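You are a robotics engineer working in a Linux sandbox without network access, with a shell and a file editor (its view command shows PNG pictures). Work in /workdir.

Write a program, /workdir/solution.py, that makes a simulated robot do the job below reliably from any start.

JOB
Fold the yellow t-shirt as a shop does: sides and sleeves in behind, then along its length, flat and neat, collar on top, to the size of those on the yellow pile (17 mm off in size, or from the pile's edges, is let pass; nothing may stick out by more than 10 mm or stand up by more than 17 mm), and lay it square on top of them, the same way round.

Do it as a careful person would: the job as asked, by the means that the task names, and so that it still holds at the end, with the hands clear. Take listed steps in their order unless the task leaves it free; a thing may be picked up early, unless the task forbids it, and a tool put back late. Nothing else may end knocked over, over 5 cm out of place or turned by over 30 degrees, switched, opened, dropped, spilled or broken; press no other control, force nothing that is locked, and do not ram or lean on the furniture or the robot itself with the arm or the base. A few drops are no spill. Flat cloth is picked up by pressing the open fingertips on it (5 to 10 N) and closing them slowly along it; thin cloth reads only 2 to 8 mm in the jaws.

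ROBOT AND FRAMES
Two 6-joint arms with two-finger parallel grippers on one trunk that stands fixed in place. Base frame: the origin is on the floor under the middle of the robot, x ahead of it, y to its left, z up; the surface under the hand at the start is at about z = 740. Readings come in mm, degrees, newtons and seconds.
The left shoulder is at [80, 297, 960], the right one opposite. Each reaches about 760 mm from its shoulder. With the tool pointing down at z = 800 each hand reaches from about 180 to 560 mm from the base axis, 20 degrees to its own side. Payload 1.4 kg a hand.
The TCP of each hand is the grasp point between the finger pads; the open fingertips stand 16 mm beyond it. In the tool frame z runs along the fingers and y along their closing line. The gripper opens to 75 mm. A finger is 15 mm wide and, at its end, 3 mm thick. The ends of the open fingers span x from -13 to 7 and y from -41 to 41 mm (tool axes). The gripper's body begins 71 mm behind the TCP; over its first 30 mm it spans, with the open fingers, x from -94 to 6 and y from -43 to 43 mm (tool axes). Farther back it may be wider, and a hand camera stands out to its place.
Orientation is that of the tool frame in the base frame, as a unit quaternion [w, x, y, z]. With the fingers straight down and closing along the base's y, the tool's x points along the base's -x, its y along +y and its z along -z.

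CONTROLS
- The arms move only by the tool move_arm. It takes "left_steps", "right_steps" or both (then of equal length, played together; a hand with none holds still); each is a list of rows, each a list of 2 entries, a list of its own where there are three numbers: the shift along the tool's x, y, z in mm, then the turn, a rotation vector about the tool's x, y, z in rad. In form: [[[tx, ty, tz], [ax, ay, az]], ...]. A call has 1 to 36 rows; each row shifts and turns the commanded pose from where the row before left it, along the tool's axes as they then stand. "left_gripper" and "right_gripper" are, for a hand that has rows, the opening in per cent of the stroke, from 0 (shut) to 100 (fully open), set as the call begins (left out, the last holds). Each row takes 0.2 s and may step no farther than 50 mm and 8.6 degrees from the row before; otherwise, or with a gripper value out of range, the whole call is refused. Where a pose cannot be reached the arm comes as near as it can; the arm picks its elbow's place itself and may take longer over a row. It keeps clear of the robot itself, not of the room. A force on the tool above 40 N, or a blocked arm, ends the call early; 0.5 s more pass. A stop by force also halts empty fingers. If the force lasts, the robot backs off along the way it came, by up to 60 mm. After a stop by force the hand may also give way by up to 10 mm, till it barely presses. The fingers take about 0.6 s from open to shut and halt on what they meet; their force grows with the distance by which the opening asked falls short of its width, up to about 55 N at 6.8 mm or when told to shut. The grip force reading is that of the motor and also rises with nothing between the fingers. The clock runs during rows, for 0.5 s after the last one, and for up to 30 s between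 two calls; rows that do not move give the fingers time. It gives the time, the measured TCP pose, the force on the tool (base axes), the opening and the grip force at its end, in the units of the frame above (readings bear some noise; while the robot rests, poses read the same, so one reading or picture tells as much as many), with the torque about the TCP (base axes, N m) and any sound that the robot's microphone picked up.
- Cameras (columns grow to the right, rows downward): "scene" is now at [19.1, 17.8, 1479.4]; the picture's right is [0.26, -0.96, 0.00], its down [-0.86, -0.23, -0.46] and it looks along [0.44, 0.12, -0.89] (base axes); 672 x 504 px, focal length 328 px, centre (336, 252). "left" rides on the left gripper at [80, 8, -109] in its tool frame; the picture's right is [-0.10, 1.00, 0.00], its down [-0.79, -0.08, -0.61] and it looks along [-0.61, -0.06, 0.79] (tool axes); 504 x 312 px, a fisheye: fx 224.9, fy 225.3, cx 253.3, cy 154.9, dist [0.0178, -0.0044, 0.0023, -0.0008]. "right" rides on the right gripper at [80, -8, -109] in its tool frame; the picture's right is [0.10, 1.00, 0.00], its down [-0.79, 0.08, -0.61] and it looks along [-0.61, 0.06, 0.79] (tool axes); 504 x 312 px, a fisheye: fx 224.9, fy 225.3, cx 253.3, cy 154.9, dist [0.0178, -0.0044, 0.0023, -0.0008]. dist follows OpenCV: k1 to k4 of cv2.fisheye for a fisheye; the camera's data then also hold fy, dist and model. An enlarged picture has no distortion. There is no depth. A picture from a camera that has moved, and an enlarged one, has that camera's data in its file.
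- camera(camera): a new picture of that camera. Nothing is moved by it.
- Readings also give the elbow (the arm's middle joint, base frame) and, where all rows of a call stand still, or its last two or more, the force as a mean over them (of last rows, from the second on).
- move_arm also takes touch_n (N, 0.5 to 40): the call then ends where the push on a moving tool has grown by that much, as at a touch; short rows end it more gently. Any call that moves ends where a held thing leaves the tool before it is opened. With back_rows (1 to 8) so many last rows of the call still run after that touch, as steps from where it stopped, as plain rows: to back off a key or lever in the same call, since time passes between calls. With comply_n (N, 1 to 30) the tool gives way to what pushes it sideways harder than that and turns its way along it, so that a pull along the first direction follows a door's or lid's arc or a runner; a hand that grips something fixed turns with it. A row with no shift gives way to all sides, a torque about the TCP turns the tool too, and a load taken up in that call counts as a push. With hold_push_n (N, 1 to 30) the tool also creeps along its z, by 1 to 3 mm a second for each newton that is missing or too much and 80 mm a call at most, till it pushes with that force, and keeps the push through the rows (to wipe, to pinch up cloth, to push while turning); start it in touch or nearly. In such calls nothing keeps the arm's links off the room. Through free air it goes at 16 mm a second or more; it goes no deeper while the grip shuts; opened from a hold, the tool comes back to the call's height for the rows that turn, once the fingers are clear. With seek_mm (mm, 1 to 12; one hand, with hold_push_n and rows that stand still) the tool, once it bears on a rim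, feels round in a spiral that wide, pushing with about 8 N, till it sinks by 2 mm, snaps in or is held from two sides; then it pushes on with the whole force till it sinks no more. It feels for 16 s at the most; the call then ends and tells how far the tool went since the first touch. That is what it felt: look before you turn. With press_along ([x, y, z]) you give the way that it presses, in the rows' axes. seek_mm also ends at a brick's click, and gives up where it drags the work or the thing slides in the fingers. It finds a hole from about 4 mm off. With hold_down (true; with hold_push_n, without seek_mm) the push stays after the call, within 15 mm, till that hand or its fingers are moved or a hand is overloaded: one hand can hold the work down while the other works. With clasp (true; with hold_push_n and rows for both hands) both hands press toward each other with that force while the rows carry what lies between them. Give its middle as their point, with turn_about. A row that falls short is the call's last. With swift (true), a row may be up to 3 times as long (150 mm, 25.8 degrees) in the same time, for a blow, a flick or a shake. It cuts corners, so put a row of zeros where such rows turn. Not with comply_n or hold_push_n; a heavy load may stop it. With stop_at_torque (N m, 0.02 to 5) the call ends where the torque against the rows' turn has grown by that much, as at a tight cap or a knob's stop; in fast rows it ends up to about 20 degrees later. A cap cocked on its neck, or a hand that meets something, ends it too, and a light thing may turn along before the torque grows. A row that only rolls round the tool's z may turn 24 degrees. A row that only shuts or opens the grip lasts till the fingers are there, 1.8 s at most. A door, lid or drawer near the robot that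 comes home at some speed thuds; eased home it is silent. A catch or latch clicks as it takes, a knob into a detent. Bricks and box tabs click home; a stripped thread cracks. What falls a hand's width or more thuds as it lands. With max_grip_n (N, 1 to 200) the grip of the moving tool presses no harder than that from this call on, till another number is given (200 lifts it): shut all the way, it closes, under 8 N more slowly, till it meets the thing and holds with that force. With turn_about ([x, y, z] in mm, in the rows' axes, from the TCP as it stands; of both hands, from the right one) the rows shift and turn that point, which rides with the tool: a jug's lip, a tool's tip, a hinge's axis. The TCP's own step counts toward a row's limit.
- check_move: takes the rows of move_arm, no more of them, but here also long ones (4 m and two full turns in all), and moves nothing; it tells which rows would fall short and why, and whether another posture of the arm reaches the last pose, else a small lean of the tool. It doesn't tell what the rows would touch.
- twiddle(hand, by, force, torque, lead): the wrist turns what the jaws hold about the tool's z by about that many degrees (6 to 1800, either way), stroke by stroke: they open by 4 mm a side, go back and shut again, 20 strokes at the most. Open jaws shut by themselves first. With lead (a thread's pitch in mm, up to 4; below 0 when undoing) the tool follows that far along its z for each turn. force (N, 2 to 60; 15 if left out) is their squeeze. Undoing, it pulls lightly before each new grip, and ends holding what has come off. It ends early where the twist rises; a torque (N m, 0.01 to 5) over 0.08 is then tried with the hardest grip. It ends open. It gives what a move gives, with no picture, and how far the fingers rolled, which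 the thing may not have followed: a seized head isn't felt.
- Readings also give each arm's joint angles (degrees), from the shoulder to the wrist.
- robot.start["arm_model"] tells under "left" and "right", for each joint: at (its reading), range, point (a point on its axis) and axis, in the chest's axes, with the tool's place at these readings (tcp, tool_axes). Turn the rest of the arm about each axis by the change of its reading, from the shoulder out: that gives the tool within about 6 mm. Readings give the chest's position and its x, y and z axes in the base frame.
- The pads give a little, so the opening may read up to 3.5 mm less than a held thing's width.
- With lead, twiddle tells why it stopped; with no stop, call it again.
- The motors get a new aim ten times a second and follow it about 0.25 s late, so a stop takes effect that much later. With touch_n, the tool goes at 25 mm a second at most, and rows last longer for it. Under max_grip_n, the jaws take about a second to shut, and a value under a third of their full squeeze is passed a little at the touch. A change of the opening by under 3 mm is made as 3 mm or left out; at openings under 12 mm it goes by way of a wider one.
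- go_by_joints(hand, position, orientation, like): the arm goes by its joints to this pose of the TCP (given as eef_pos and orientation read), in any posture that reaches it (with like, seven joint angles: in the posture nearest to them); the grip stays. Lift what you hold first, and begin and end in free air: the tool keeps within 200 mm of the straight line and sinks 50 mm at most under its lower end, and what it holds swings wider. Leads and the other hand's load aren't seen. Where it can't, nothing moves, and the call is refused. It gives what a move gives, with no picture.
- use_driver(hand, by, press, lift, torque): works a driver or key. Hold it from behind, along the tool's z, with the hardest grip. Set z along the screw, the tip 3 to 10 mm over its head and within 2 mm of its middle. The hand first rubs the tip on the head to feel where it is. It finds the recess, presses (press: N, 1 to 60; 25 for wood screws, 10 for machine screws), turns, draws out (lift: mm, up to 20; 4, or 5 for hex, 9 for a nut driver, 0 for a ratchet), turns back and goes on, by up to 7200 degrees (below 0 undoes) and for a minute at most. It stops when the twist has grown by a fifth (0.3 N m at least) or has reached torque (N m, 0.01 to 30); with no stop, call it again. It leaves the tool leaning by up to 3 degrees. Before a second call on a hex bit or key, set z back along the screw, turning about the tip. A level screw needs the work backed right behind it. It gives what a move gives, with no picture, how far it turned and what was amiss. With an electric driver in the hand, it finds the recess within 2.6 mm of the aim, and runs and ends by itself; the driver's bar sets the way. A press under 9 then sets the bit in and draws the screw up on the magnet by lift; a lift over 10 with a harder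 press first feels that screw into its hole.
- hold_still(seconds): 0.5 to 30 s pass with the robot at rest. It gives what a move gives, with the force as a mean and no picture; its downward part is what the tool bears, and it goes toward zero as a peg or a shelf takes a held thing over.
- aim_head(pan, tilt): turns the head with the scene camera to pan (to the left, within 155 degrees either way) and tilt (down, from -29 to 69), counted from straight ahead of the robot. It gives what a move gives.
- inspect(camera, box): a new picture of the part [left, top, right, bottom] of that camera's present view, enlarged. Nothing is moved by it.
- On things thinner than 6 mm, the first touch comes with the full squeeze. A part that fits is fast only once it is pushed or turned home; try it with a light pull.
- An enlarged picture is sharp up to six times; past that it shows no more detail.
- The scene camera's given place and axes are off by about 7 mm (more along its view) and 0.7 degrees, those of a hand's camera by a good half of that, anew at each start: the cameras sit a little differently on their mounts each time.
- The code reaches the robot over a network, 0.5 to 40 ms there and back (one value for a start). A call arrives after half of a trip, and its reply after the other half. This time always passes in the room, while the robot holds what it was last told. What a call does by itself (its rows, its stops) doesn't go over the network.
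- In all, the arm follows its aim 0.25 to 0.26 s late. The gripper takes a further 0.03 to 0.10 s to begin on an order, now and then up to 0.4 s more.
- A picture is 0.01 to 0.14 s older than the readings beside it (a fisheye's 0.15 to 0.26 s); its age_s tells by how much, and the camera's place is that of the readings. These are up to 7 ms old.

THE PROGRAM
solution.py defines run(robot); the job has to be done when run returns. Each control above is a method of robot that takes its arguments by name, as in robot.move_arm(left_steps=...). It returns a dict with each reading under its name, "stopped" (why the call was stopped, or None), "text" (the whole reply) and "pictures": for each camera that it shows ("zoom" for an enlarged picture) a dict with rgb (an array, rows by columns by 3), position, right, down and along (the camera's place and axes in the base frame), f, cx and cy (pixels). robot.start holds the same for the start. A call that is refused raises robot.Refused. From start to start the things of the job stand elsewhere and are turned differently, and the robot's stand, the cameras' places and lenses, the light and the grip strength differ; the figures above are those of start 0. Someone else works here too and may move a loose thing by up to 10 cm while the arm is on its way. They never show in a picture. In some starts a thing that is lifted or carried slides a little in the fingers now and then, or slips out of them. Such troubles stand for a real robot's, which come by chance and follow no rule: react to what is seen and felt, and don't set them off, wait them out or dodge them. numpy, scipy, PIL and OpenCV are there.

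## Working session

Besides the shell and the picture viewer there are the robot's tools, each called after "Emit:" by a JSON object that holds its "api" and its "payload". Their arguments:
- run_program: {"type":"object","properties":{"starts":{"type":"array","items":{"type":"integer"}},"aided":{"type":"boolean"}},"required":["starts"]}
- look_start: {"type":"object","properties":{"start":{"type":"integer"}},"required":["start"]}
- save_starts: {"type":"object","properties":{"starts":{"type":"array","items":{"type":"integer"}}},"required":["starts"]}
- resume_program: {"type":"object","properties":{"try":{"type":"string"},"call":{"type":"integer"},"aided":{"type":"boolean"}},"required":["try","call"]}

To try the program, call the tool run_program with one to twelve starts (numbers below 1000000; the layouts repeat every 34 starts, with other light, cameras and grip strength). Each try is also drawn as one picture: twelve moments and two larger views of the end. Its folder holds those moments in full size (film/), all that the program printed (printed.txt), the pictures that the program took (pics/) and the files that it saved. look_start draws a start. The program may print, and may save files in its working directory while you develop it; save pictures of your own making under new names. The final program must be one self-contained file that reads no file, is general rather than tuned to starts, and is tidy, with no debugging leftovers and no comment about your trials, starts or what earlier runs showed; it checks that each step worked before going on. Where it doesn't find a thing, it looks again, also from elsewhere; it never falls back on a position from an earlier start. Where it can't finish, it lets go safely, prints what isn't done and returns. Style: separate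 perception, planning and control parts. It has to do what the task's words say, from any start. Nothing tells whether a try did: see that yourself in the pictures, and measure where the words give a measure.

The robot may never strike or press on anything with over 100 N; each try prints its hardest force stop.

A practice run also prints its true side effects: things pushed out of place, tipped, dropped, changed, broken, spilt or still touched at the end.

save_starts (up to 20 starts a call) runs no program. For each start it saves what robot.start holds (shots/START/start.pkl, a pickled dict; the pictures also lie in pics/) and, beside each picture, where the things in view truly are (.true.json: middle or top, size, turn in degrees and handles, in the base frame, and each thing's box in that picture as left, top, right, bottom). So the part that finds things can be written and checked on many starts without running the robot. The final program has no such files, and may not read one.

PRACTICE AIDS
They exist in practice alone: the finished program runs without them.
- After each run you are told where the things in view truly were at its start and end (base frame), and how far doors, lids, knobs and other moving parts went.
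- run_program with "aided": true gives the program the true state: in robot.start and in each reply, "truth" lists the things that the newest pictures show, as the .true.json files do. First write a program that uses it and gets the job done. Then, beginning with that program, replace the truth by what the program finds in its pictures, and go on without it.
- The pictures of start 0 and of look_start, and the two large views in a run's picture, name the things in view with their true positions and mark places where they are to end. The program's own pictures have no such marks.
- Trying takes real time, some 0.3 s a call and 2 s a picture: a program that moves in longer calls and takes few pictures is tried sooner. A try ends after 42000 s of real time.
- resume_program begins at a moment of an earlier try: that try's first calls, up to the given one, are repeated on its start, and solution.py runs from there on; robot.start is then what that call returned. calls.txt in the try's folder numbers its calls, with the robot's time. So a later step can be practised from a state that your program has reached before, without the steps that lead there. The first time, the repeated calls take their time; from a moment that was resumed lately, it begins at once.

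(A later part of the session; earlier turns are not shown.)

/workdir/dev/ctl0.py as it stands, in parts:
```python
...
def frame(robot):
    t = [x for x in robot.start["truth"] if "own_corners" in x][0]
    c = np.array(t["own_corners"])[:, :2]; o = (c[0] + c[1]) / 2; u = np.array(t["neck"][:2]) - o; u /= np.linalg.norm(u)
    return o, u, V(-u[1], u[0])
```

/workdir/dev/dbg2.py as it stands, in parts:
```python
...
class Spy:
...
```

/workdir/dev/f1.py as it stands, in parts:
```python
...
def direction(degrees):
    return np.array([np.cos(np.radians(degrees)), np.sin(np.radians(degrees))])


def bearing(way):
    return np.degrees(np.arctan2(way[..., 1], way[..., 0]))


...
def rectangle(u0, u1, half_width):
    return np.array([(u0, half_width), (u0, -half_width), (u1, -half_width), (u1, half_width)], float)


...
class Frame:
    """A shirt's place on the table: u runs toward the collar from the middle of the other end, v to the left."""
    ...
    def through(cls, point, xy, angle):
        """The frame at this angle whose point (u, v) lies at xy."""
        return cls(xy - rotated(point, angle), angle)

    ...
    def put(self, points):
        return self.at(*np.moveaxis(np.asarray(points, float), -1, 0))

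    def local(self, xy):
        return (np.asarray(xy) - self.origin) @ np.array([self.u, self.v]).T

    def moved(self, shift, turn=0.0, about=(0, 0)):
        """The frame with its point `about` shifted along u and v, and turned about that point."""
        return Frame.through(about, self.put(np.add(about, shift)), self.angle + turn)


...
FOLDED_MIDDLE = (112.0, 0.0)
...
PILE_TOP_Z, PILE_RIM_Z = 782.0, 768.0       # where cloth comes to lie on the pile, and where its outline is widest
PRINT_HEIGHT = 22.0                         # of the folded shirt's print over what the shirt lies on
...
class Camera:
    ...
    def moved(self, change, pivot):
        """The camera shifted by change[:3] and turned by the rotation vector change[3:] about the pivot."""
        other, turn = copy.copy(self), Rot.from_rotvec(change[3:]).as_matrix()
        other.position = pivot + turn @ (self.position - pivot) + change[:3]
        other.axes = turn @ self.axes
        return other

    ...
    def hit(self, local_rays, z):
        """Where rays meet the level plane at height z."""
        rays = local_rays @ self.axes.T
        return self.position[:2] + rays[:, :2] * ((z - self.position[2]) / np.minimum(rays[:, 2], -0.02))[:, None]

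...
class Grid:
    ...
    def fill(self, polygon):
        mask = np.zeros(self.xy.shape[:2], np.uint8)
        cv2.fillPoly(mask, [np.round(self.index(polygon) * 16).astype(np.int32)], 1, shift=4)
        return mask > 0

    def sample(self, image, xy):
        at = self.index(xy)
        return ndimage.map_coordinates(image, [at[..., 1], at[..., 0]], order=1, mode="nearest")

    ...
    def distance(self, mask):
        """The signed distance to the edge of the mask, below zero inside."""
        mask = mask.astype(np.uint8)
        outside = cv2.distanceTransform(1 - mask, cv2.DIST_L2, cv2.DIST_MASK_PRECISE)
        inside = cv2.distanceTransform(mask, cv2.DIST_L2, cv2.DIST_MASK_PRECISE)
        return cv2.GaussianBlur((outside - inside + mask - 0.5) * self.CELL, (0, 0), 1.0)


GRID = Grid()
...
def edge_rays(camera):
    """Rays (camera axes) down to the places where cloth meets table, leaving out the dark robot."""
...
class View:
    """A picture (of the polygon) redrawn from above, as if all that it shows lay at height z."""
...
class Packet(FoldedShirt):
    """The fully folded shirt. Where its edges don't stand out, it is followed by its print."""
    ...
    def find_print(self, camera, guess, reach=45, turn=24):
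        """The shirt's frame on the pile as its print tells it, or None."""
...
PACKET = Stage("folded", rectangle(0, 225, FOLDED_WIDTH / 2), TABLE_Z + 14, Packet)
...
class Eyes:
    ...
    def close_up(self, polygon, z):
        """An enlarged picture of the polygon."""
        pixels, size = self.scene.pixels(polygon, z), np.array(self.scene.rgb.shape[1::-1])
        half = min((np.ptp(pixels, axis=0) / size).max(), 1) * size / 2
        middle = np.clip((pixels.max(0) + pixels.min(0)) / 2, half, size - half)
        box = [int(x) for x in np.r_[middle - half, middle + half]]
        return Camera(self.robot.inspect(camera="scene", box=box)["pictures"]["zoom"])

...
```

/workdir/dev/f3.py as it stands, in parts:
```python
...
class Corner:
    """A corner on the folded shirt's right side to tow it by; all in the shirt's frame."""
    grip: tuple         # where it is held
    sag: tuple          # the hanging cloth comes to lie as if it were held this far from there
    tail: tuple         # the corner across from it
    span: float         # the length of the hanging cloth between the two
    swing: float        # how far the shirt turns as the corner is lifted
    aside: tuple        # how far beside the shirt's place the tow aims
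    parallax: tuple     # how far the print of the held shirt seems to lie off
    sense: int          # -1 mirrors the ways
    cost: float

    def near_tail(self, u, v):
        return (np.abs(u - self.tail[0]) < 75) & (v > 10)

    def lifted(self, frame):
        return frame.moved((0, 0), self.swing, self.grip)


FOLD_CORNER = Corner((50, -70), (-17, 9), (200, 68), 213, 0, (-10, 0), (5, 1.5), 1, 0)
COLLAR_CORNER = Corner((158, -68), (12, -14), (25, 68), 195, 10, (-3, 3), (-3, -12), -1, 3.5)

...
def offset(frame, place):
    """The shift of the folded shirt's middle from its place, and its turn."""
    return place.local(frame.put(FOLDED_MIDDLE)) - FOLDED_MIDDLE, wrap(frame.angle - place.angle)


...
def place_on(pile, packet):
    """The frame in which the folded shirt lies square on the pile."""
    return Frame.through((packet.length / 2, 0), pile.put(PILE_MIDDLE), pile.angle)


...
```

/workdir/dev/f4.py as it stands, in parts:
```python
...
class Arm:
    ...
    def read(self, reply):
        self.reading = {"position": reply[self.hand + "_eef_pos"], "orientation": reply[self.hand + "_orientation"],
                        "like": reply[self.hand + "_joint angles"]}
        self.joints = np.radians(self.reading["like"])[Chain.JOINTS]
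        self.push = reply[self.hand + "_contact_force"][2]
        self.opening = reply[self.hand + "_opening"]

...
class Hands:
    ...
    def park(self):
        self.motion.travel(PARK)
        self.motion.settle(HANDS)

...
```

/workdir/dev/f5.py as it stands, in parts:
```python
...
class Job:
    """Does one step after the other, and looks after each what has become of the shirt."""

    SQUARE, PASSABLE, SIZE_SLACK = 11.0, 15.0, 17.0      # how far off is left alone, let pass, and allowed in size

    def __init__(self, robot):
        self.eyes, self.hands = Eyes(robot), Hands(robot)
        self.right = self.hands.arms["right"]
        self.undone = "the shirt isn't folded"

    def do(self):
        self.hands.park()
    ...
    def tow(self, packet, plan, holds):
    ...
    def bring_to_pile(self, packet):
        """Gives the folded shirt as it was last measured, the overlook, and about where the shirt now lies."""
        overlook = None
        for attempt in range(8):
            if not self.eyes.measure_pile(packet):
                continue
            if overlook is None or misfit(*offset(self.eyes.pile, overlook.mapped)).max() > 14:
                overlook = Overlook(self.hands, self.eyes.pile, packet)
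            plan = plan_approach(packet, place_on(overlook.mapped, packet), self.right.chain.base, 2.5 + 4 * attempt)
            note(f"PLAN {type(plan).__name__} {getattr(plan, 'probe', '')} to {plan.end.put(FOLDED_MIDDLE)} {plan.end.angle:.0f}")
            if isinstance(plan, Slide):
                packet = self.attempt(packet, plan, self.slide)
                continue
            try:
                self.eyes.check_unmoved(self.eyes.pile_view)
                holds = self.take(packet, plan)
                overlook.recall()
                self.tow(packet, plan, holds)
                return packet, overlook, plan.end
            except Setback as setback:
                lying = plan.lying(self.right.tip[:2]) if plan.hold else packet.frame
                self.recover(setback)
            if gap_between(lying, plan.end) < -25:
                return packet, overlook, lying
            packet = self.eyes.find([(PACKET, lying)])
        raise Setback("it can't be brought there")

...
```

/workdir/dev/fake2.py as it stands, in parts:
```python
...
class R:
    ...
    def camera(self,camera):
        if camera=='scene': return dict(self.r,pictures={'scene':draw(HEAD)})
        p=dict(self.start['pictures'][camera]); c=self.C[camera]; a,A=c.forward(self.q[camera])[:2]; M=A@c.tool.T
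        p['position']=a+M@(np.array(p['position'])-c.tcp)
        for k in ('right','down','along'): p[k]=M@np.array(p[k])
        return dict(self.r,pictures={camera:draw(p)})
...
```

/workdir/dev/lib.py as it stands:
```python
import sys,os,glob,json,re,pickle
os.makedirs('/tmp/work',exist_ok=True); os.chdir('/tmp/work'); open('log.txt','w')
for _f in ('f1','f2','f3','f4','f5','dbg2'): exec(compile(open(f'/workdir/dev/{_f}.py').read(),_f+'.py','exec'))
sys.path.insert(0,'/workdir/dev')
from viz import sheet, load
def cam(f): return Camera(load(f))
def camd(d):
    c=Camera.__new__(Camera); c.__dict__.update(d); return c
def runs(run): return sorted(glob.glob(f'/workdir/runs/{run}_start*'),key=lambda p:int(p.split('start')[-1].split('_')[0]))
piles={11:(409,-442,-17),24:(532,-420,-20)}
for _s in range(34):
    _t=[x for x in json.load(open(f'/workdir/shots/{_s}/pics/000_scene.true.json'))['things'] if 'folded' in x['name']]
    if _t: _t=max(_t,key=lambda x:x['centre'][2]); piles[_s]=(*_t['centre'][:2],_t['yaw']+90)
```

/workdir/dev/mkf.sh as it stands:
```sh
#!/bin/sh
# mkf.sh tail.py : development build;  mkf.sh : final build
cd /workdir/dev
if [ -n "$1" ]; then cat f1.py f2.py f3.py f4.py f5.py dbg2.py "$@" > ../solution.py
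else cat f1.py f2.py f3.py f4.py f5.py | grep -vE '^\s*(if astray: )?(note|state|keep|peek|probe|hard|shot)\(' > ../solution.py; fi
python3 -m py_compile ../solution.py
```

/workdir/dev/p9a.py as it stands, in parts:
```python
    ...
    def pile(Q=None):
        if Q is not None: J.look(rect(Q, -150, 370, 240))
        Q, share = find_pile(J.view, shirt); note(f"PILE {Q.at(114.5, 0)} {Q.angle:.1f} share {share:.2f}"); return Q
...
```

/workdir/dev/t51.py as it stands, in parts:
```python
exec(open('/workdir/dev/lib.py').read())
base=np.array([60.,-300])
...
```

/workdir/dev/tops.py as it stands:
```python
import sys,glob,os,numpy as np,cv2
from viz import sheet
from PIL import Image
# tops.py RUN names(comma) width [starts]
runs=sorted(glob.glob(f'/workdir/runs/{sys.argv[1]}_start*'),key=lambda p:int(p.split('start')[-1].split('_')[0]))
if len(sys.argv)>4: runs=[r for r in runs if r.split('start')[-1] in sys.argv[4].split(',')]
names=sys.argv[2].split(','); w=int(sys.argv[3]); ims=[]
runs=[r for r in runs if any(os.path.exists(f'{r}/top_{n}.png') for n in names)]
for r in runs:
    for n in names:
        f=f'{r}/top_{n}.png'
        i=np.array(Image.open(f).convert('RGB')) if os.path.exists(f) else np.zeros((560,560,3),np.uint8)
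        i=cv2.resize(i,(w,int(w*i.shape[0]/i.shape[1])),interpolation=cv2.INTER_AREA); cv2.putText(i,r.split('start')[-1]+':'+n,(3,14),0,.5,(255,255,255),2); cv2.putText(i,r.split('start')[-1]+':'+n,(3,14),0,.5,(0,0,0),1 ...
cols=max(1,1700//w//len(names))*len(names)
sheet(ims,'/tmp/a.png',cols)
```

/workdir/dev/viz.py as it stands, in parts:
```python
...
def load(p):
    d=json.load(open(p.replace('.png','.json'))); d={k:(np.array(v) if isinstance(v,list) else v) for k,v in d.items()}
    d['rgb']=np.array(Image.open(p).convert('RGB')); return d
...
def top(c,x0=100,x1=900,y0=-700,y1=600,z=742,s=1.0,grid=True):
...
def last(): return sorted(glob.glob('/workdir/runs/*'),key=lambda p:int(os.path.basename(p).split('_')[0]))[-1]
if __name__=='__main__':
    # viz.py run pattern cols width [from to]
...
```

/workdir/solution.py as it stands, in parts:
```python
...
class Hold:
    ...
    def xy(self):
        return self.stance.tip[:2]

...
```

```bash
cd /workdir/dev; cat > u6.py <<'EOF'
exec(open('/workdir/dev/lib.py').read())
def keep(*a,**k): pass
def load_run(d):
    b=pickle.load(open(sorted(glob.glob(d+'/bare*.pkl'))[-1],'rb')); c=camd(b['camera']); mapped=Frame(*b['mapped'])
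    view=View(c,PILE_RIM_Z); bare=GRID.distance(view.cloth&GRID.fill(mapped.put(rectangle(-25,255,120))))
    out=[]
    for f in sorted(glob.glob(d+'/survey*.pkl')):
        s=pickle.load(open(f,'rb')); p=s['packet']; pc=camd(p['camera']); mask=np.unpackbits(p['mask'])[:GRID.xy[...,0].size].reshape(GRID.xy.shape[:2])>0
        packet=Packet(PACKET,View(pc,PACKET.z),mask,Frame(*p['frame']))
        T=s['truth']; top=T['top']; top0=b['truth']['top']; F=Frame(top0[0][:2],top0[1])
        cs=F.local(np.array(T['shirt']['corners'])[:,:2]); o=np.argsort(bearing(cs)); cs=cs[o]
        ang=np.mean([bearing(cs[1]-cs[0]),bearing(cs[2]-cs[3])])
        out.append(dict(name=d[-4:]+f[-5],camera=camd(s['camera']),packet=packet,bare=bare,guess=Frame(*s['guess']),pile=Frame(*s['pile']),
            c=F.local(np.array(T['shirt']['centre'][:2])),cv=cs[:,1].mean(),ang=ang,slab=F.local(np.array(top[0][:2])),neck=F.local(np.array(T['shirt']['neck'][:2])),cs=cs))
    return out
def fit(self,camera,bare,printed,pile,w=8,k=12,pv=7):
        rays = edge_rays(camera)
        heights = np.interp(printed.local(camera.hit(rays, PILE_TOP_Z + 12))[:, 0], (150, 215), (PRINT_HEIGHT - 2, 7))
        edge = printed.local(camera.hit(rays, PILE_TOP_Z + heights)) - FOLDED_MIDDLE
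        drags=np.arange(0,25,4.0); rim=camera.hit(rays, PILE_RIM_Z)
        to_pile = np.minimum(GRID.sample(bare, rim),GRID.sample(bare,rim+drags[:,None,None]*pile.v))
        near = np.nonzero((np.minimum(to_pile[0], GRID.sample(self.field, self.frame.put(edge + FOLDED_MIDDLE))) < 25)& (to_pile[0] > -8))[0]
        if len(near) < 100: return printed,0
        edge, to_pile = edge[near[::len(near) // 100]], to_pile[:,near[::len(near) // 100]]
        steps = np.arange(-20, 21, 2.0)
        moves = np.stack(np.meshgrid(steps, steps, steps[::2] / 2), -1).reshape(-1, 3)
        (u, v), (cos, sin) = np.moveaxis(edge - moves[:, None, :2], -1, 0), direction(moves[:, 2:])
        points = np.stack([u * cos + v * sin, v * cos - u * sin], -1)
        gaps = np.minimum(GRID.sample(self.field, self.frame.put(points + FOLDED_MIDDLE)), to_pile[:,None])
        costs = k * np.log1p((gaps / 4) ** 2).mean(-1) + ((moves / (7, pv, 4)) ** 2).sum(1) / 2 + drags[:,None]/w
        W=np.exp(costs.min() - costs)
        move = np.average(moves, 0, W.sum(0))
        return printed.moved(move[:2], move[2], FOLDED_MIDDLE), np.average(drags,0,W.sum(1))
if __name__=='__main__':
  for d in runs(sys.argv[1]):
    if d[-4:] in ('1170','1200','1413'): continue
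    for s in load_run(d):
        P=s['packet']; pr=P.find_print(s['camera'],s['guess']); place=Frame.through((P.length/2,0),s['pile'].put((110,0)),s['pile'].angle)
        o=f"{s['name']} true c {s['c'].round()} cv {s['cv']:3.0f} a {s['ang']:3.0f} slab {s['slab'][1]:3.0f} | print {offset(pr,place)[0].round()} {offset(pr,place)[1]:.0f}"
        for w in (1e-3,8,3):
            f,dr=fit(P,s['camera'],s['bare'],pr,s['pile'],w); o+=f" | {offset(f,place)[0].round()} {offset(f,place)[1]:.0f} drag {dr:.0f}"
        print(o)
EOF
python3 u6.py 030 2>&1 | sed -E 's/ +/ /g'
```

```text
10401 true c [ 2. 13.] cv 10 a -1 slab -18 | print [12. 5.] 1 | [12. 3.] 1 drag 0 | [13. 4.] 1 drag 9 | [12. 3.] 1 drag 3
10402 true c [-1. 12.] cv 7 a -0 slab -18 | print [8. 4.] 1 | [9. 1.] 2 drag 0 | [10. 2.] 2 drag 8 | [10. 1.] 2 drag 2
10403 true c [-3. 12.] cv 6 a -1 slab -18 | print [6. 3.] -0 | [8. 0.] 0 drag 0 | [9. 1.] 0 drag 8 | [8. 0.] 0 drag 2
10781 true c [ 8. 15.] cv 7 a -5 slab -9 | print [18. 11.] 3 | [19. 14.] 0 drag 0 | [19. 14.] -0 drag 2 | [19. 14.] 0 drag 1
10782 true c [-3. 5.] cv -3 a -3 slab -8 | print [7. 4.] -0 | [13. 7.] 0 drag 0 | [13. 7.] 0 drag 6 | [13. 7.] 0 drag 2
10783 true c [-12. -2.] cv -10 a -4 slab -8 | print [-1. -4.] -1 | [ 6. -1.] -3 drag 0 | [ 7. -1.] -3 drag 7 | [ 6. -1.] -3 drag 2
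11181 true c [-0. 9.] cv 6 a -2 slab -4 | print [11. -3.] -4 | [15. 1.] -3 drag 0 | [15. 1.] -4 drag 3 | [15. 1.] -4 drag 2
11182 true c [-3. 6.] cv 4 a -1 slab -4 | print [ 4. -5.] -1 | [11. -1.] -1 drag 0 | [12. -1.] -1 drag 4 | [11. -1.] -1 drag 2
11183 true c [-11. 10.] cv 7 a 4 slab -4 | print [-3. 6.] 4 | [4. 8.] 4 drag 0 | [4. 8.] 4 drag 2 | [4. 8.] 4 drag 1
11184 true c [-8. 4.] cv -3 a -0 slab -4 | print [ 3. -11.] -0 | [10. -4.] -2 drag 0 | [10. -4.] -2 drag 3 | [10. -4.] -2 drag 1
11541 true c [ 2. -24.] cv -23 a -11 slab 0 | print [ -0. -35.] -18 | [ 6. -23.] -17 drag 0 | [ 6. -23.] -18 drag 8 | [ 6. -23.] -17 drag 2
11542 true c [12. -7.] cv 1 a 3 slab 0 | print [22. -8.] -8 | [12. -7.] -8 drag 0 | [12. -7.] -8 drag 5 | [12. -7.] -8 drag 1
11543 true c [16. 3.] cv 7 a 8 slab 0 | print [33. 15.] -3 | [17. 2.] 1 drag 0 | [18. 5.] 1 drag 5 | [17. 2.] 1 drag 1
11544 true c [ 8. -3.] cv 1 a 7 slab 0 | print [20. 2.] 1 | [ 9. -6.] 1 drag 0 | [10. -6.] 1 drag 6 | [ 9. -6.] 1 drag 1
12311 true c [-12. 2.] cv -0 a 1 slab 0 | print [1. 5.] 2 | [ 1. -1.] 0 drag 0 | [ 1. -1.] 0 drag 5 | [ 1. -1.] 0 drag 2
12312 true c [-11. 10.] cv 11 a 5 slab 0 | print [ 1. 21.] 11 | [ 2. 15.] 5 drag 0 | [ 2. 16.] 5 drag 2 | [ 2. 16.] 5 drag 1
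12313 true c [-10. 5.] cv 4 a 2 slab 0 | print [-0. 9.] 6 | [1. 4.] 0 drag 0 | [1. 6.] 1 drag 5 | [1. 5.] 1 drag 2
12581 true c [-7. -4.] cv -14 a -7 slab 0 | print [2. 2.] 4 | [10. -2.] 4 drag 0 | [10. -2.] 4 drag 4 | [10. -2.] 4 drag 1
12582 true c [-11. 2.] cv -7 a -9 slab 0 | print [-1. 3.] -1 | [7. 2.] -1 drag 0 | [7. 2.] -1 drag 4 | [7. 2.] -1 drag 1
13091 true c [-7. -2.] cv -1 a 4 slab 0 | print [ 11. -16.] 2 | [ 13. -11.] 1 drag 0 | [ 13. -11.] 1 drag 5 | [ 13. -11.] 1 drag 1
13092 true c [-14. 3.] cv 4 a 9 slab 0 | print [ 1. -6.] 4 | [ 3. -3.] 3 drag 0 | [ 3. -3.] 3 drag 4 | [ 3. -3.] 3 drag 1
13093 true c [-17. 7.] cv 8 a 8 slab 0 | print [-2. -1.] 3 | [-0. 3.] 1 drag 0 | [-0. 3.] 1 drag 4 | [-0. 3.] 1 drag 1
13311 true c [-4. 10.] cv 8 a 2 slab -2 | print [ 3. -1.] -4 | [13. 5.] -3 drag 0 | [13. 6.] -4 drag 2 | [13. 5.] -3 drag 1
13312 true c [-10. -0.] cv -2 a 3 slab -2 | print [ -5. -11.] -0 | [ 5. -3.] -1 drag 0 | [ 6. -2.] -1 drag 7 | [ 5. -3.] -1 drag 2
13761 true c [ -0. -10.] cv -12 a 6 slab 0 | print [10. -7.] 7 | [ 16. -12.] 2 drag 0 | [ 16. -12.] 2 drag 3 | [ 16. -12.] 2 drag 1
13762 true c [-12. 3.] cv 2 a 8 slab 0 | print [-5. 18.] 4 | [3. 4.] 4 drag 0 | [3. 5.] 4 drag 2 | [3. 5.] 4 drag 1
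13763 true c [-9. -2.] cv -4 a 5 slab 0 | print [-0. 8.] 2 | [ 4. -6.] 1 drag 0 | [ 4. -5.] 1 drag 5 | [ 4. -5.] 1 drag 1
```

```bash
cd /workdir/dev; python3 - <<'EOF'
def sub(f,a,b):
    s=open(f).read(); assert s.count(a)==1,(f,a,s.count(a)); open(f,'w').write(s.replace(a,b))
sub('f3.py','''    aside: tuple        # how far beside the shirt's place the tow aims
''','''    aside: tuple        # how far beside the shirt's place the tow aims
    drag: float         # how far it draws the pile's top shirt to the right
''')
sub('f3.py','213, 0, (-10, 0), (5, 1.5), 1, 0)','213, 0, (-10, 0), 1, (5, 1.5), 1, 0)')
sub('f3.py','195, 10, (-3, 3), (-3, -12), -1, 3.5)','195, 10, (-2, 1), 7, (-3, -12), -1, 3.5)')
sub('f5.py','''                self.tow(packet, plan, holds)
''','''                self.tow(packet, plan, holds)
                overlook.pile = overlook.pile.moved((0, -plan.corner.drag))
''')
sub('f5.py','SQUARE, PASSABLE, SIZE_SLACK = 11.0,','SQUARE, PASSABLE, SIZE_SLACK = 12.0,')
EOF
cat > d4.py <<'EOF'

_square_up = Job.square_up
def square_up(self, packet, overlook, guess):
    try:
        _square_up(self, packet, overlook, guess)
    finally:
        self.hands.park()
        place = place_on(overlook.pile, packet)
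        keep("end", View(self.eyes.close_up(place.put(rectangle(-60, 290, 170)), 800), 800), place, [], z=800, u=(-60, 290), v=(-160, 160))
Job.square_up = square_up
_run = run
def run(robot):
    _run(Spy(robot))
EOF
sh mkf.sh d4.py; sed -n 60,100p fake2.py; for s in 20 26; do python3 fake2.py $s 2>&1 | tail -5 | cut -c1-200; grep -E "^PLAN|SURVEY|leg to|finish" /tmp/fake_start$s/log.txt | cut -c1-170; done
```

```text
            self.r[h+'_contact_force']=[0,0,7]
            if h+'_gripper' in k: assert 0<=k[h+'_gripper']<=100; self.r[h+'_opening']=max(k[h+'_gripper']*.75,5.5)
            n=len(k[h+'_steps'])
        self.r['t']+=n*.2+.5
        return dict(self.r)
FRICTION=FRICTION*0; STIFFNESS=STIFFNESS*1e6
rng=np.random.default_rng(s)
def hook(name):
    old=getattr(Job,name)
    def step(self,shirt,plan,holds):
        W.plan=plan; old(self,shirt,plan,holds); W.stage=plan.stage; W.frame=plan.end.moved(rng.normal(0,4,2),rng.normal(0,1.5),FOLDED_MIDDLE)
        if name=='tow': W.up=True; W.frame=W.frame.moved(rng.normal(0,12,2),rng.normal(0,4),FOLDED_MIDDLE)
        if W.up: note(f'  WORLD {offset(W.frame,W.pile)}')
    setattr(Job,name,step)
for n in ('turn','flip','fold_side','fold_length','slide','tow'): hook(n)
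_r=R(); _t=time.process_time(); run(_r); print('start',s,'t',round(_r.r['t'],1),'calls',_r.n,'cpu',round(time.process_time()-_t))
/workdir/solution.py:1439: RuntimeWarning: invalid value encountered in divide
  keeps = (lead * way > 0) & (np.abs(np.abs(lead) / band - 1.1) < 0.5) & (len(postures) <= 4)
Not done: the shirt is folded and on the pile, but not square on it (an edge lies 16 mm off).
start 20 t 202.5 calls 117 cpu 39
PLAN Slide {'corner': -1, 'at': 158.6, 'cost': 4.5, 'miss': -0.5, 'slip': array([5.4, 7.5, 8.9, 7.8, 6.5, 5.6]), 'bows': array([0., 0.]), 'over': 0.0} to [423.1 -75.4] -2
PLAN Tow  to [ 522.3 -347. ] -16
  leg to 210 hand [-186.7  213. ] tail [-183.9  226.1] dist 215 cost 0.7 {'miss': 0.8, 'slip': array([-7.8,  3.1,  8.6,  8.5,  6.1,  2. ]), 'bows': array([ 15., -10.]), '
  leg to 165 hand [-134.7  161.1] tail [-103.7  118.7] dist 155 cost 0.6 {'miss': -0.5, 'slip': array([7.4, 7.3, 6.4, 5.7, 5.2, 4.7]), 'bows': array([0., 0.]), 'over': 0.
  leg to 125 hand [-105.8  126.6] tail [-79.4  89.7] dist 162 cost 0.4 {'miss': 0.5, 'slip': array([7.4, 8.4, 8.1, 6.5, 3.7, 0.1]), 'bows': array([ 0. , -8.1]), 'over': 0
  leg to 90 hand [-81.   95.2] tail [-97.7  40.6] dist 187 cost 33.1 {'miss': 15.9, 'slip': array([-39.1, -10.6,  23.1,  44.2,  48.6,  42. ]), 'bows': array([74.2, 14.1])
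  leg to 14 hand [-25.8  86.2] tail [-1.9 -2.9] dist 135 cost 10.5 {'miss': 6.5, 'slip': array([47.9, 46.3, 43.1, 38.6, 32.8, 25.7]), 'bows': array([ 0., -6.]), 'over': 0
  finish off [-9.8 10. ] pull 14
SURVEY (array([-5. ,  6.6]), -5.519572272789361) misfit [13.2 16.6]
SURVEY (array([  8.1, -11.8]), -0.530297425676963) misfit [ 8.9 12.7]
SURVEY (array([15.4, -7.1]), -2.7275764281775423) misfit [19.4 12. ]
SURVEY (array([8.1, 7.2]), -4.866428134062403) misfit [15.3 15.9]
/workdir/solution.py:1439: RuntimeWarning: invalid value encountered in divide
  keeps = (lead * way > 0) & (np.abs(np.abs(lead) / band - 1.1) < 0.5) & (len(postures) <= 4)
start 26 t 169.3 calls 97 cpu 32
PLAN Tow  to [ 296.4 -335.3] 14
  leg to 210 hand [296.6 239. ] tail [208.4 316.3] dist 215 cost 0.1 {'miss': -0.1, 'slip': array([-17.3, -14.9, -11.4,  -7.9,  -6.6,  -4.6]), 'bows': array([-30., -10.])
  leg to 165 hand [172.9 119.6] tail [129.7 123.4] dist 177 cost 0.0 {'miss': 0.2, 'slip': array([-11.1,  -7.9,  -6.1,  -4.7,  -3.5,  -2.6]), 'bows': array([0., 0.]), 'ov
  leg to 125 hand [135.8  94.2] tail [105.4  93.7] dist 183 cost 0.0 {'miss': 0.2, 'slip': array([-7.2, -5.9, -4.8, -3.8, -3. , -2.3]), 'bows': array([0., 0.]), 'over': 0
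  leg to 90 hand [102.7  71.2] tail [82.9 71.9] dist 192 cost 0.0 {'miss': 0.2, 'slip': array([-5.4, -4.6, -3.9, -3.2, -2.7, -2.2]), 'bows': array([0., 0.]), 'over': 0.0}
  leg to 14 hand [74.  51.3] tail [61.7 52.5] dist 198 cost 0.0 {'miss': 0.2, 'slip': array([-4.1, -3.6, -3.2, -2.8, -2.4, -2.1]), 'bows': array([0., 0.]), 'over': 0.0}
  finish off [11.3  8.3] pull 14
SURVEY (array([-1.7, -5.7]), -9.009725502013367) misfit [15.1 21.9]
SURVEY (array([-4.6, 10.5]), -4.56540453384676) misfit [11.4 18.7]
SURVEY (array([-1.4, -8. ]), 0.9410909900280444) misfit [2.8 9.7]
```

```bash
cd /workdir; df -h /workdir | tail -1
```

```text
/dev/vda        252G  3.7G   78G   5% /
```

Emit:
{"api": "run_program", "payload": {"starts": [1430,1481,1516,1554,1594,1630,1658,1676,1712,1762,1777,1829], "aided": true}}

```text
start 1430: the program ran to its end; ended at 265 s after 192 calls; force stops 0; side effects: none; picture: runs/031_start1430/film.png
truly, at the start (base frame, mm): yellow t-shirt middle [530.0, 106.0, 742.0], its own corners (two of the hem, then the upper outer ends) [[266.0, 215.0, 742.0], [343.0, -109.0, 742.0], [700.0, -113.0, 743.0], [584.0, 378.0, 743.0]], the middle of its top edge [727.0, 153.0, 742.0], 100% lying open; folded yellow t-shirt middle [404.0, -302.0, 771.0], turned -103.0 degrees; folded yellow t-shirt middle [414.0, -303.0, 750.0], turned -106.0 degrees
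truly, at the end (base frame, mm): yellow t-shirt middle [397.0, -293.0, 793.0], its own corners (two of the hem, then the upper outer ends) [[488.0, -257.0, 791.0], [453.0, -362.0, 787.0], [455.0, -273.0, 796.0], [443.0, -291.0, 787.0]], the middle of its top edge [507.0, -342.0, 783.0], 31% lying open

start 1481: the program ran to its end; ended at 234 s after 168 calls; force stops 0; side effects: none; picture: runs/031_start1481/film.png
truly, at the start (base frame, mm): yellow t-shirt middle [492.0, -28.0, 742.0], its own corners (two of the hem, then the upper outer ends) [[279.0, 162.0, 742.0], [245.0, -169.0, 742.0], [580.0, -290.0, 743.0], [632.0, 212.0, 743.0]], the middle of its top edge [694.0, -48.0, 742.0], 100% lying open; folded yellow t-shirt middle [380.0, -452.0, 771.0], turned -118.0 degrees; folded yellow t-shirt middle [388.0, -448.0, 750.0], turned -121.0 degrees
truly, at the end (base frame, mm): yellow t-shirt middle [371.0, -436.0, 793.0], its own corners (two of the hem, then the upper outer ends) [[450.0, -441.0, 792.0], [405.0, -498.0, 789.0], [444.0, -425.0, 808.0], [413.0, -370.0, 790.0]], the middle of its top edge [475.0, -506.0, 783.0], 29% lying open; folded yellow t-shirt middle [380.0, -452.0, 771.0], turned -118.0 degrees; folded yellow t-shirt middle [388.0, -448.0, 750.0], turned -121.0 degrees

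start 1516: the program ran to its end; ended at 225 s after 163 calls; force stops 0; side effects: none; picture: runs/031_start1516/film.png
truly, at the start (base frame, mm): yellow t-shirt middle [522.0, 41.0, 742.0], its own corners (two of the hem, then the upper outer ends) [[256.0, 145.0, 742.0], [339.0, -178.0, 742.0], [695.0, -175.0, 743.0], [571.0, 314.0, 743.0]], the middle of its top edge [718.0, 91.0, 742.0], 100% lying open; folded yellow t-shirt middle [526.0, -349.0, 771.0], turned -106.0 degrees
truly, at the end (base frame, mm): yellow t-shirt middle [512.0, -346.0, 795.0], its own corners (two of the hem, then the upper outer ends) [[587.0, -316.0, 794.0], [557.0, -395.0, 790.0], [576.0, -320.0, 802.0], [558.0, -355.0, 793.0]], the middle of its top edge [625.0, -388.0, 783.0], 30% lying open

start 1554: the program ran to its end; ended at 225 s after 157 calls; force stops 0; side effects: none; picture: runs/031_start1554/film.png
truly, at the start (base frame, mm): yellow t-shirt middle [518.0, 116.0, 742.0], its own corners (two of the hem, then the upper outer ends) [[264.0, 246.0, 742.0], [314.0, -84.0, 742.0], [670.0, -116.0, 743.0], [593.0, 383.0, 743.0]], the middle of its top edge [719.0, 147.0, 742.0], 100% lying open
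truly, at the end (base frame, mm): yellow t-shirt middle [526.0, -409.0, 795.0], its own corners (two of the hem, then the upper outer ends) [[606.0, -400.0, 793.0], [574.0, -477.0, 790.0], [588.0, -393.0, 803.0], [584.0, -357.0, 793.0]], the middle of its top edge [630.0, -460.0, 783.0], 29% lying open

start 1594: the program ran to its end; ended at 228 s after 163 calls; force stops 0; side effects: none; picture: runs/031_start1594/film.png
truly, at the start (base frame, mm): yellow t-shirt middle [510.0, 132.0, 742.0], its own corners (two of the hem, then the upper outer ends) [[265.0, 277.0, 742.0], [294.0, -54.0, 742.0], [646.0, -110.0, 743.0], [602.0, 393.0, 743.0]], the middle of its top edge [712.0, 149.0, 742.0], 100% lying open; folded yellow t-shirt middle [484.0, -344.0, 771.0], turned -110.0 degrees; folded yellow t-shirt middle [493.0, -341.0, 750.0], turned -113.0 degrees
truly, at the end (base frame, mm): yellow t-shirt middle [468.0, -339.0, 796.0], its own corners (two of the hem, then the upper outer ends) [[532.0, -350.0, 792.0], [518.0, -395.0, 789.0], [522.0, -313.0, 808.0], [536.0, -286.0, 796.0]], the middle of its top edge [575.0, -391.0, 783.0], 28% lying open

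start 1630: the program ran to its end; ended at 223 s after 161 calls; force stops 0; side effects: none; picture: runs/031_start1630/film.png
truly, at the start (base frame, mm): yellow t-shirt middle [504.0, 61.0, 742.0], its own corners (two of the hem, then the upper outer ends) [[228.0, 133.0, 742.0], [348.0, -177.0, 742.0], [702.0, -133.0, 743.0], [520.0, 338.0, 743.0]], the middle of its top edge [693.0, 134.0, 742.0], 100% lying open; folded yellow t-shirt middle [452.0, -307.0, 771.0], turned -102.0 degrees; folded yellow t-shirt middle [462.0, -309.0, 750.0], turned -104.0 degrees
truly, at the end (base frame, mm): yellow t-shirt middle [438.0, -306.0, 796.0], its own corners (two of the hem, then the upper outer ends) [[514.0, -266.0, 791.0], [485.0, -336.0, 787.0], [492.0, -273.0, 795.0], [478.0, -333.0, 788.0]], the middle of its top edge [533.0, -316.0, 784.0], 28% lying open

start 1658: the program ran to its end; ended at 192 s after 135 calls; force stops 0; side effects: none; picture: runs/031_start1658/film.png
truly, at the start (base frame, mm): yellow t-shirt middle [425.0, 43.0, 742.0], its own corners (two of the hem, then the upper outer ends) [[193.0, 208.0, 742.0], [195.0, -125.0, 742.0], [541.0, -208.0, 743.0], [538.0, 296.0, 743.0]], the middle of its top edge [628.0, 44.0, 742.0], 100% lying open; folded yellow t-shirt middle [308.0, -332.0, 771.0], turned -76.0 degrees; folded yellow t-shirt middle [318.0, -320.0, 750.0], turned -79.0 degrees
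truly, at the end (base frame, mm): yellow t-shirt middle [292.0, -326.0, 795.0], its own corners (two of the hem, then the upper outer ends) [[378.0, -266.0, 798.0], [368.0, -320.0, 791.0], [320.0, -263.0, 804.0], [314.0, -273.0, 791.0]], the middle of its top edge [407.0, -317.0, 783.0], 26% lying open; folded yellow t-shirt middle [308.0, -332.0, 771.0], turned -76.0 degrees; folded yellow t-shirt middle [318.0, -320.0, 750.0], turned -79.0 degrees

start 1676: the program ran to its end; ended at 228 s after 167 calls; force stops 0; side effects: none; picture: runs/031_start1676/film.png
truly, at the start (base frame, mm): yellow t-shirt middle [444.0, 75.0, 742.0], its own corners (two of the hem, then the upper outer ends) [[222.0, 253.0, 742.0], [204.0, -79.0, 742.0], [545.0, -183.0, 743.0], [572.0, 321.0, 743.0]], the middle of its top edge [647.0, 64.0, 742.0], 100% lying open; folded yellow t-shirt middle [317.0, -292.0, 771.0], turned -60.0 degrees; folded yellow t-shirt middle [323.0, -287.0, 750.0], turned -63.0 degrees
truly, at the end (base frame, mm): yellow t-shirt middle [295.0, -294.0, 794.0], its own corners (two of the hem, then the upper outer ends) [[345.0, -220.0, 792.0], [376.0, -284.0, 786.0], [315.0, -223.0, 801.0], [258.0, -197.0, 751.0]], the middle of its top edge [401.0, -251.0, 783.0], 28% lying open; folded yellow t-shirt middle [317.0, -292.0, 771.0], turned -60.0 degrees; folded yellow t-shirt middle [323.0, -287.0, 750.0], turned -63.0 degrees

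start 1712: the program ran to its end; ended at 241 s after 171 calls; force stops 0; side effects: none; picture: runs/031_start1712/film.png
truly, at the start (base frame, mm): yellow t-shirt middle [458.0, 91.0, 742.0], its own corners (two of the hem, then the upper outer ends) [[181.0, 158.0, 742.0], [306.0, -150.0, 742.0], [659.0, -99.0, 743.0], [469.0, 368.0, 743.0]], the middle of its top edge [646.0, 168.0, 742.0], 100% lying open; folded yellow t-shirt middle [365.0, -348.0, 771.0], turned -110.0 degrees; folded yellow t-shirt middle [375.0, -345.0, 750.0], turned -113.0 degrees
truly, at the end (base frame, mm): yellow t-shirt middle [358.0, -331.0, 796.0], its own corners (two of the hem, then the upper outer ends) [[430.0, -329.0, 794.0], [417.0, -362.0, 788.0], [431.0, -300.0, 813.0], [440.0, -294.0, 791.0]], the middle of its top edge [460.0, -389.0, 783.0], 28% lying open; folded yellow t-shirt middle [365.0, -348.0, 771.0], turned -110.0 degrees; folded yellow t-shirt middle [375.0, -345.0, 750.0], turned -113.0 degrees

start 1762: the program ran to its end; ended at 230 s after 172 calls; force stops 0; side effects: none; picture: runs/031_start1762/film.png
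truly, at the start (base frame, mm): yellow t-shirt middle [469.0, -29.0, 742.0], its own corners (two of the hem, then the upper outer ends) [[192.0, 40.0, 742.0], [316.0, -269.0, 742.0], [668.0, -220.0, 743.0], [482.0, 248.0, 743.0]], the middle of its top edge [657.0, 47.0, 742.0], 100% lying open; folded yellow t-shirt middle [313.0, -513.0, 771.0], turned -84.0 degrees; folded yellow t-shirt middle [325.0, -504.0, 750.0], turned -86.0 degrees
truly, at the end (base frame, mm): yellow t-shirt middle [305.0, -513.0, 795.0], its own corners (two of the hem, then the upper outer ends) [[367.0, -452.0, 790.0], [372.0, -528.0, 787.0], [372.0, -510.0, 790.0], [363.0, -488.0, 787.0]], the middle of its top edge [427.0, -513.0, 783.0], 29% lying open; folded yellow t-shirt middle [313.0, -513.0, 771.0], turned -84.0 degrees; folded yellow t-shirt middle [325.0, -504.0, 750.0], turned -86.0 degrees

start 1777: the program ran to its end; ended at 249 s after 188 calls; force stops 0; side effects: none; picture: runs/031_start1777/film.png
truly, at the start (base frame, mm): yellow t-shirt middle [481.0, 67.0, 742.0], its own corners (two of the hem, then the upper outer ends) [[208.0, 150.0, 742.0], [315.0, -165.0, 742.0], [671.0, -135.0, 743.0], [508.0, 343.0, 743.0]], the middle of its top edge [673.0, 132.0, 742.0], 100% lying open; folded yellow t-shirt middle [368.0, -305.0, 771.0], turned -78.0 degrees; folded yellow t-shirt middle [379.0, -293.0, 750.0], turned -81.0 degrees
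truly, at the end (base frame, mm): yellow t-shirt middle [352.0, -297.0, 793.0], its own corners (two of the hem, then the upper outer ends) [[406.0, -241.0, 791.0], [422.0, -316.0, 788.0], [390.0, -242.0, 798.0], [378.0, -273.0, 787.0]], the middle of its top edge [475.0, -281.0, 783.0], 30% lying open; folded yellow t-shirt middle [368.0, -305.0, 771.0], turned -78.0 degrees; folded yellow t-shirt middle [379.0, -293.0, 750.0], turned -81.0 degrees

start 1829: the program ran to its end; ended at 241 s after 170 calls; force stops 0; side effects: none; picture: runs/031_start1829/film.png
truly, at the start (base frame, mm): yellow t-shirt middle [541.0, -84.0, 742.0], its own corners (two of the hem, then the upper outer ends) [[292.0, 55.0, 742.0], [330.0, -276.0, 742.0], [683.0, -322.0, 743.0], [627.0, 179.0, 743.0]], the middle of its top edge [743.0, -62.0, 742.0], 100% lying open; folded yellow t-shirt middle [406.0, -446.0, 771.0], turned -90.0 degrees; folded yellow t-shirt middle [416.0, -443.0, 750.0], turned -92.0 degrees
truly, at the end (base frame, mm): yellow t-shirt middle [395.0, -436.0, 794.0], its own corners (two of the hem, then the upper outer ends) [[480.0, -404.0, 791.0], [484.0, -465.0, 796.0], [409.0, -385.0, 798.0], [438.0, -419.0, 790.0]], the middle of its top edge [503.0, -455.0, 783.0], 28% lying open; folded yellow t-shirt middle [406.0, -446.0, 771.0], turned -90.0 degrees; folded yellow t-shirt middle [416.0, -443.0, 750.0], turned -92.0 degrees
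```

```bash
cd /workdir/dev; python3 ends.py 031; grep -h "" /workdir/runs/031_start*/printed.txt; python3 tops.py 031 end1 420
```

```text
== 031_start1430
   table top 48 mid 13 end 223 width 191
   table top 40 mid 12 end 230 width 192
   top 41 mid 12 c [-26.   5.] corners (-126,-84,28) (73,-105,0) (83,85,23) (-124,92,14) neck [ 93. -19.] 1 | survey [-20, -1, -1] slab [0. 0.] 0
   top 47 mid 12 c [-19.  12.] corners (-127,-71,29) (71,-106,-2) (92,84,39) (-110,108,10) neck [ 97. -11.] 1 | survey [-11, 11, -4] slab [ 0. -1.] 0
   top 38 mid 12 c [-13.  -1.] corners (-118,-84,24) (86,-107,2) (89,82,19) (-104,95,25) neck [103. -34.] 1 | survey [-3, -5, -5] slab [0. 0.] 0
   top 33 mid 11 c [-9.  7.] corners (-115,-81,14) (88,-103,-2) (94,103,17) (-104,99,20) neck [109. -16.] 1 | survey [-2, 8, -2] slab [0. 0.] 0
== 031_start1481
   table top 39 mid 13 end 238 width 184
   table top 39 mid 13 end 236 width 191
   top 35 mid 11 c [-18.  12.] corners (-125,-65,14) (95,-90,5) (110,72,12) (-112,104,10) neck [109.  -2.] 1 | survey [-10, 4, -2] slab [0. 0.] 0
   top 35 mid 11 c [-15.  10.] corners (-123,-69,13) (94,-92,5) (111,71,9) (-111,102,13) neck [109.  -3.] 1 | survey [-6, 6, -1] slab [0. 0.] 0
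== 031_start1516
   table top 41 mid 14 end 237 width 184
   table top 44 mid 14 end 233 width 184
   top 40 mid 13 c [-16.   2.] corners (-113,-89,25) (92,-103,-6) (76,93,12) (-117,93,19) neck [104.  -8.] 1 | survey [-5, 3, 4] slab [ 2. -3.] 0
== 031_start1554
   table top 44 mid 14 end 232 width 180
   table top 44 mid 13 end 231 width 184
   top 43 mid 13 c [-14.   8.] corners (-102,-92,25) (96,-93,3) (92,99,18) (-107,98,13) neck [102.   6.] 1 | survey [-4, 5, 2] slab [ 2. -4.] 0
== 031_start1594
   table top 46 mid 14 end 234 width 172
   table top 45 mid 14 end 231 width 174
   top 46 mid 14 c [-18.   5.] corners (-106,-79,26) (91,-96,10) (100,79,20) (-114,89,15) neck [100. -12.] 1 | survey [-4, 1, 1] slab [ 2. -5.] 2
== 031_start1630
   table top 42 mid 14 end 237 width 189
   table top 41 mid 14 end 232 width 190
   top 46 mid 14 c [-14.  -1.] corners (-96,-97,17) (102,-85,1) (93,69,16) (-118,85,26) neck [81.  9.] 2 | survey [-7, 1, -3] slab [ 0. -1.] 0
== 031_start1658
   table top 39 mid 14 end 230 width 176
   top 36 mid 13 c [-14.  10.] corners (-114,-74,5) (85,-91,15) (98,78,24) (-98,98,7) neck [100.  -9.] 1 | survey [1, 3, -4] slab [0. 0.] 0
== 031_start1676
   table top 46 mid 14 end 235 width 191
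   top 40 mid 13 c [-12.  16.] corners (-112,-74,13) (82,-91,9) (98,97,28) (-103,92,9) neck [ 99. -10.] 1 | survey [0, 6, -11] slab [0. 0.] 0
   top 45 mid 13 c [-17.  -2.] corners (-100,-98,23) (90,-94,8) (79,94,29) (-120,62,10) neck [ 97. -12.] 1 | survey [-5, -2, 9] slab [0. 0.] 0
   top 41 mid 12 c [-20.   9.] corners (-116,-79,21) (84,-94,3) (78,104,19) (-113,82,24) neck [93. -6.] 1 | survey [-8, 5, 3] slab [0. 0.] 0
== 031_start1712
   table top 52 mid 16 end 234 width 172
   table top 48 mid 15 end 238 width 177
   top 40 mid 14 c [-12.  14.] corners (-117,-77,16) (94,-92,0) (92,100,31) (-108,97,13) neck [103.  -6.] 1 | survey [-6, 2, -4] slab [0. 0.] 0
== 031_start1762
   table top 52 mid 14 end 225 width 186
   table top 51 mid 14 end 223 width 201
   top 44 mid 13 c [-8.  1.] corners (-98,-103,15) (101,-97,3) (88,91,24) (-95,87,20) neck [113. -12.] 1 | survey [2, 1, 2] slab [0. 0.] 0
== 031_start1777
   table top 44 mid 14 end 233 width 177
   table top 43 mid 14 end 228 width 190
   top 36 mid 11 c [-16.  15.] corners (-112,-81,18) (105,-79,4) (85,106,9) (-113,109,9) neck [110.   9.] 1 | survey [-2, 9, 2] slab [0. 0.] 0
   top 35 mid 11 c [-14.  11.] corners (-109,-86,15) (99,-86,4) (88,97,10) (-112,107,3) neck [110.   1.] 1 | survey [-2, 7, 1] slab [0. 0.] 0
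== 031_start1829
   table top 54 mid 16 end 231 width 182
   table top 47 mid 15 end 232 width 198
   top 36 mid 12 c [-11.  14.] corners (-108,-76,24) (82,-86,1) (86,106,0) (-98,107,4) neck [97. -7.] 2 | survey [0, 9, -2] slab [0. 0.] 0
   top 42 mid 12 c [-11.  10.] corners (-106,-81,25) (82,-90,1) (93,93,28) (-99,104,8) neck [97. -9.] 1 | survey [1, 4, -2] slab [0. 0.] 0
```

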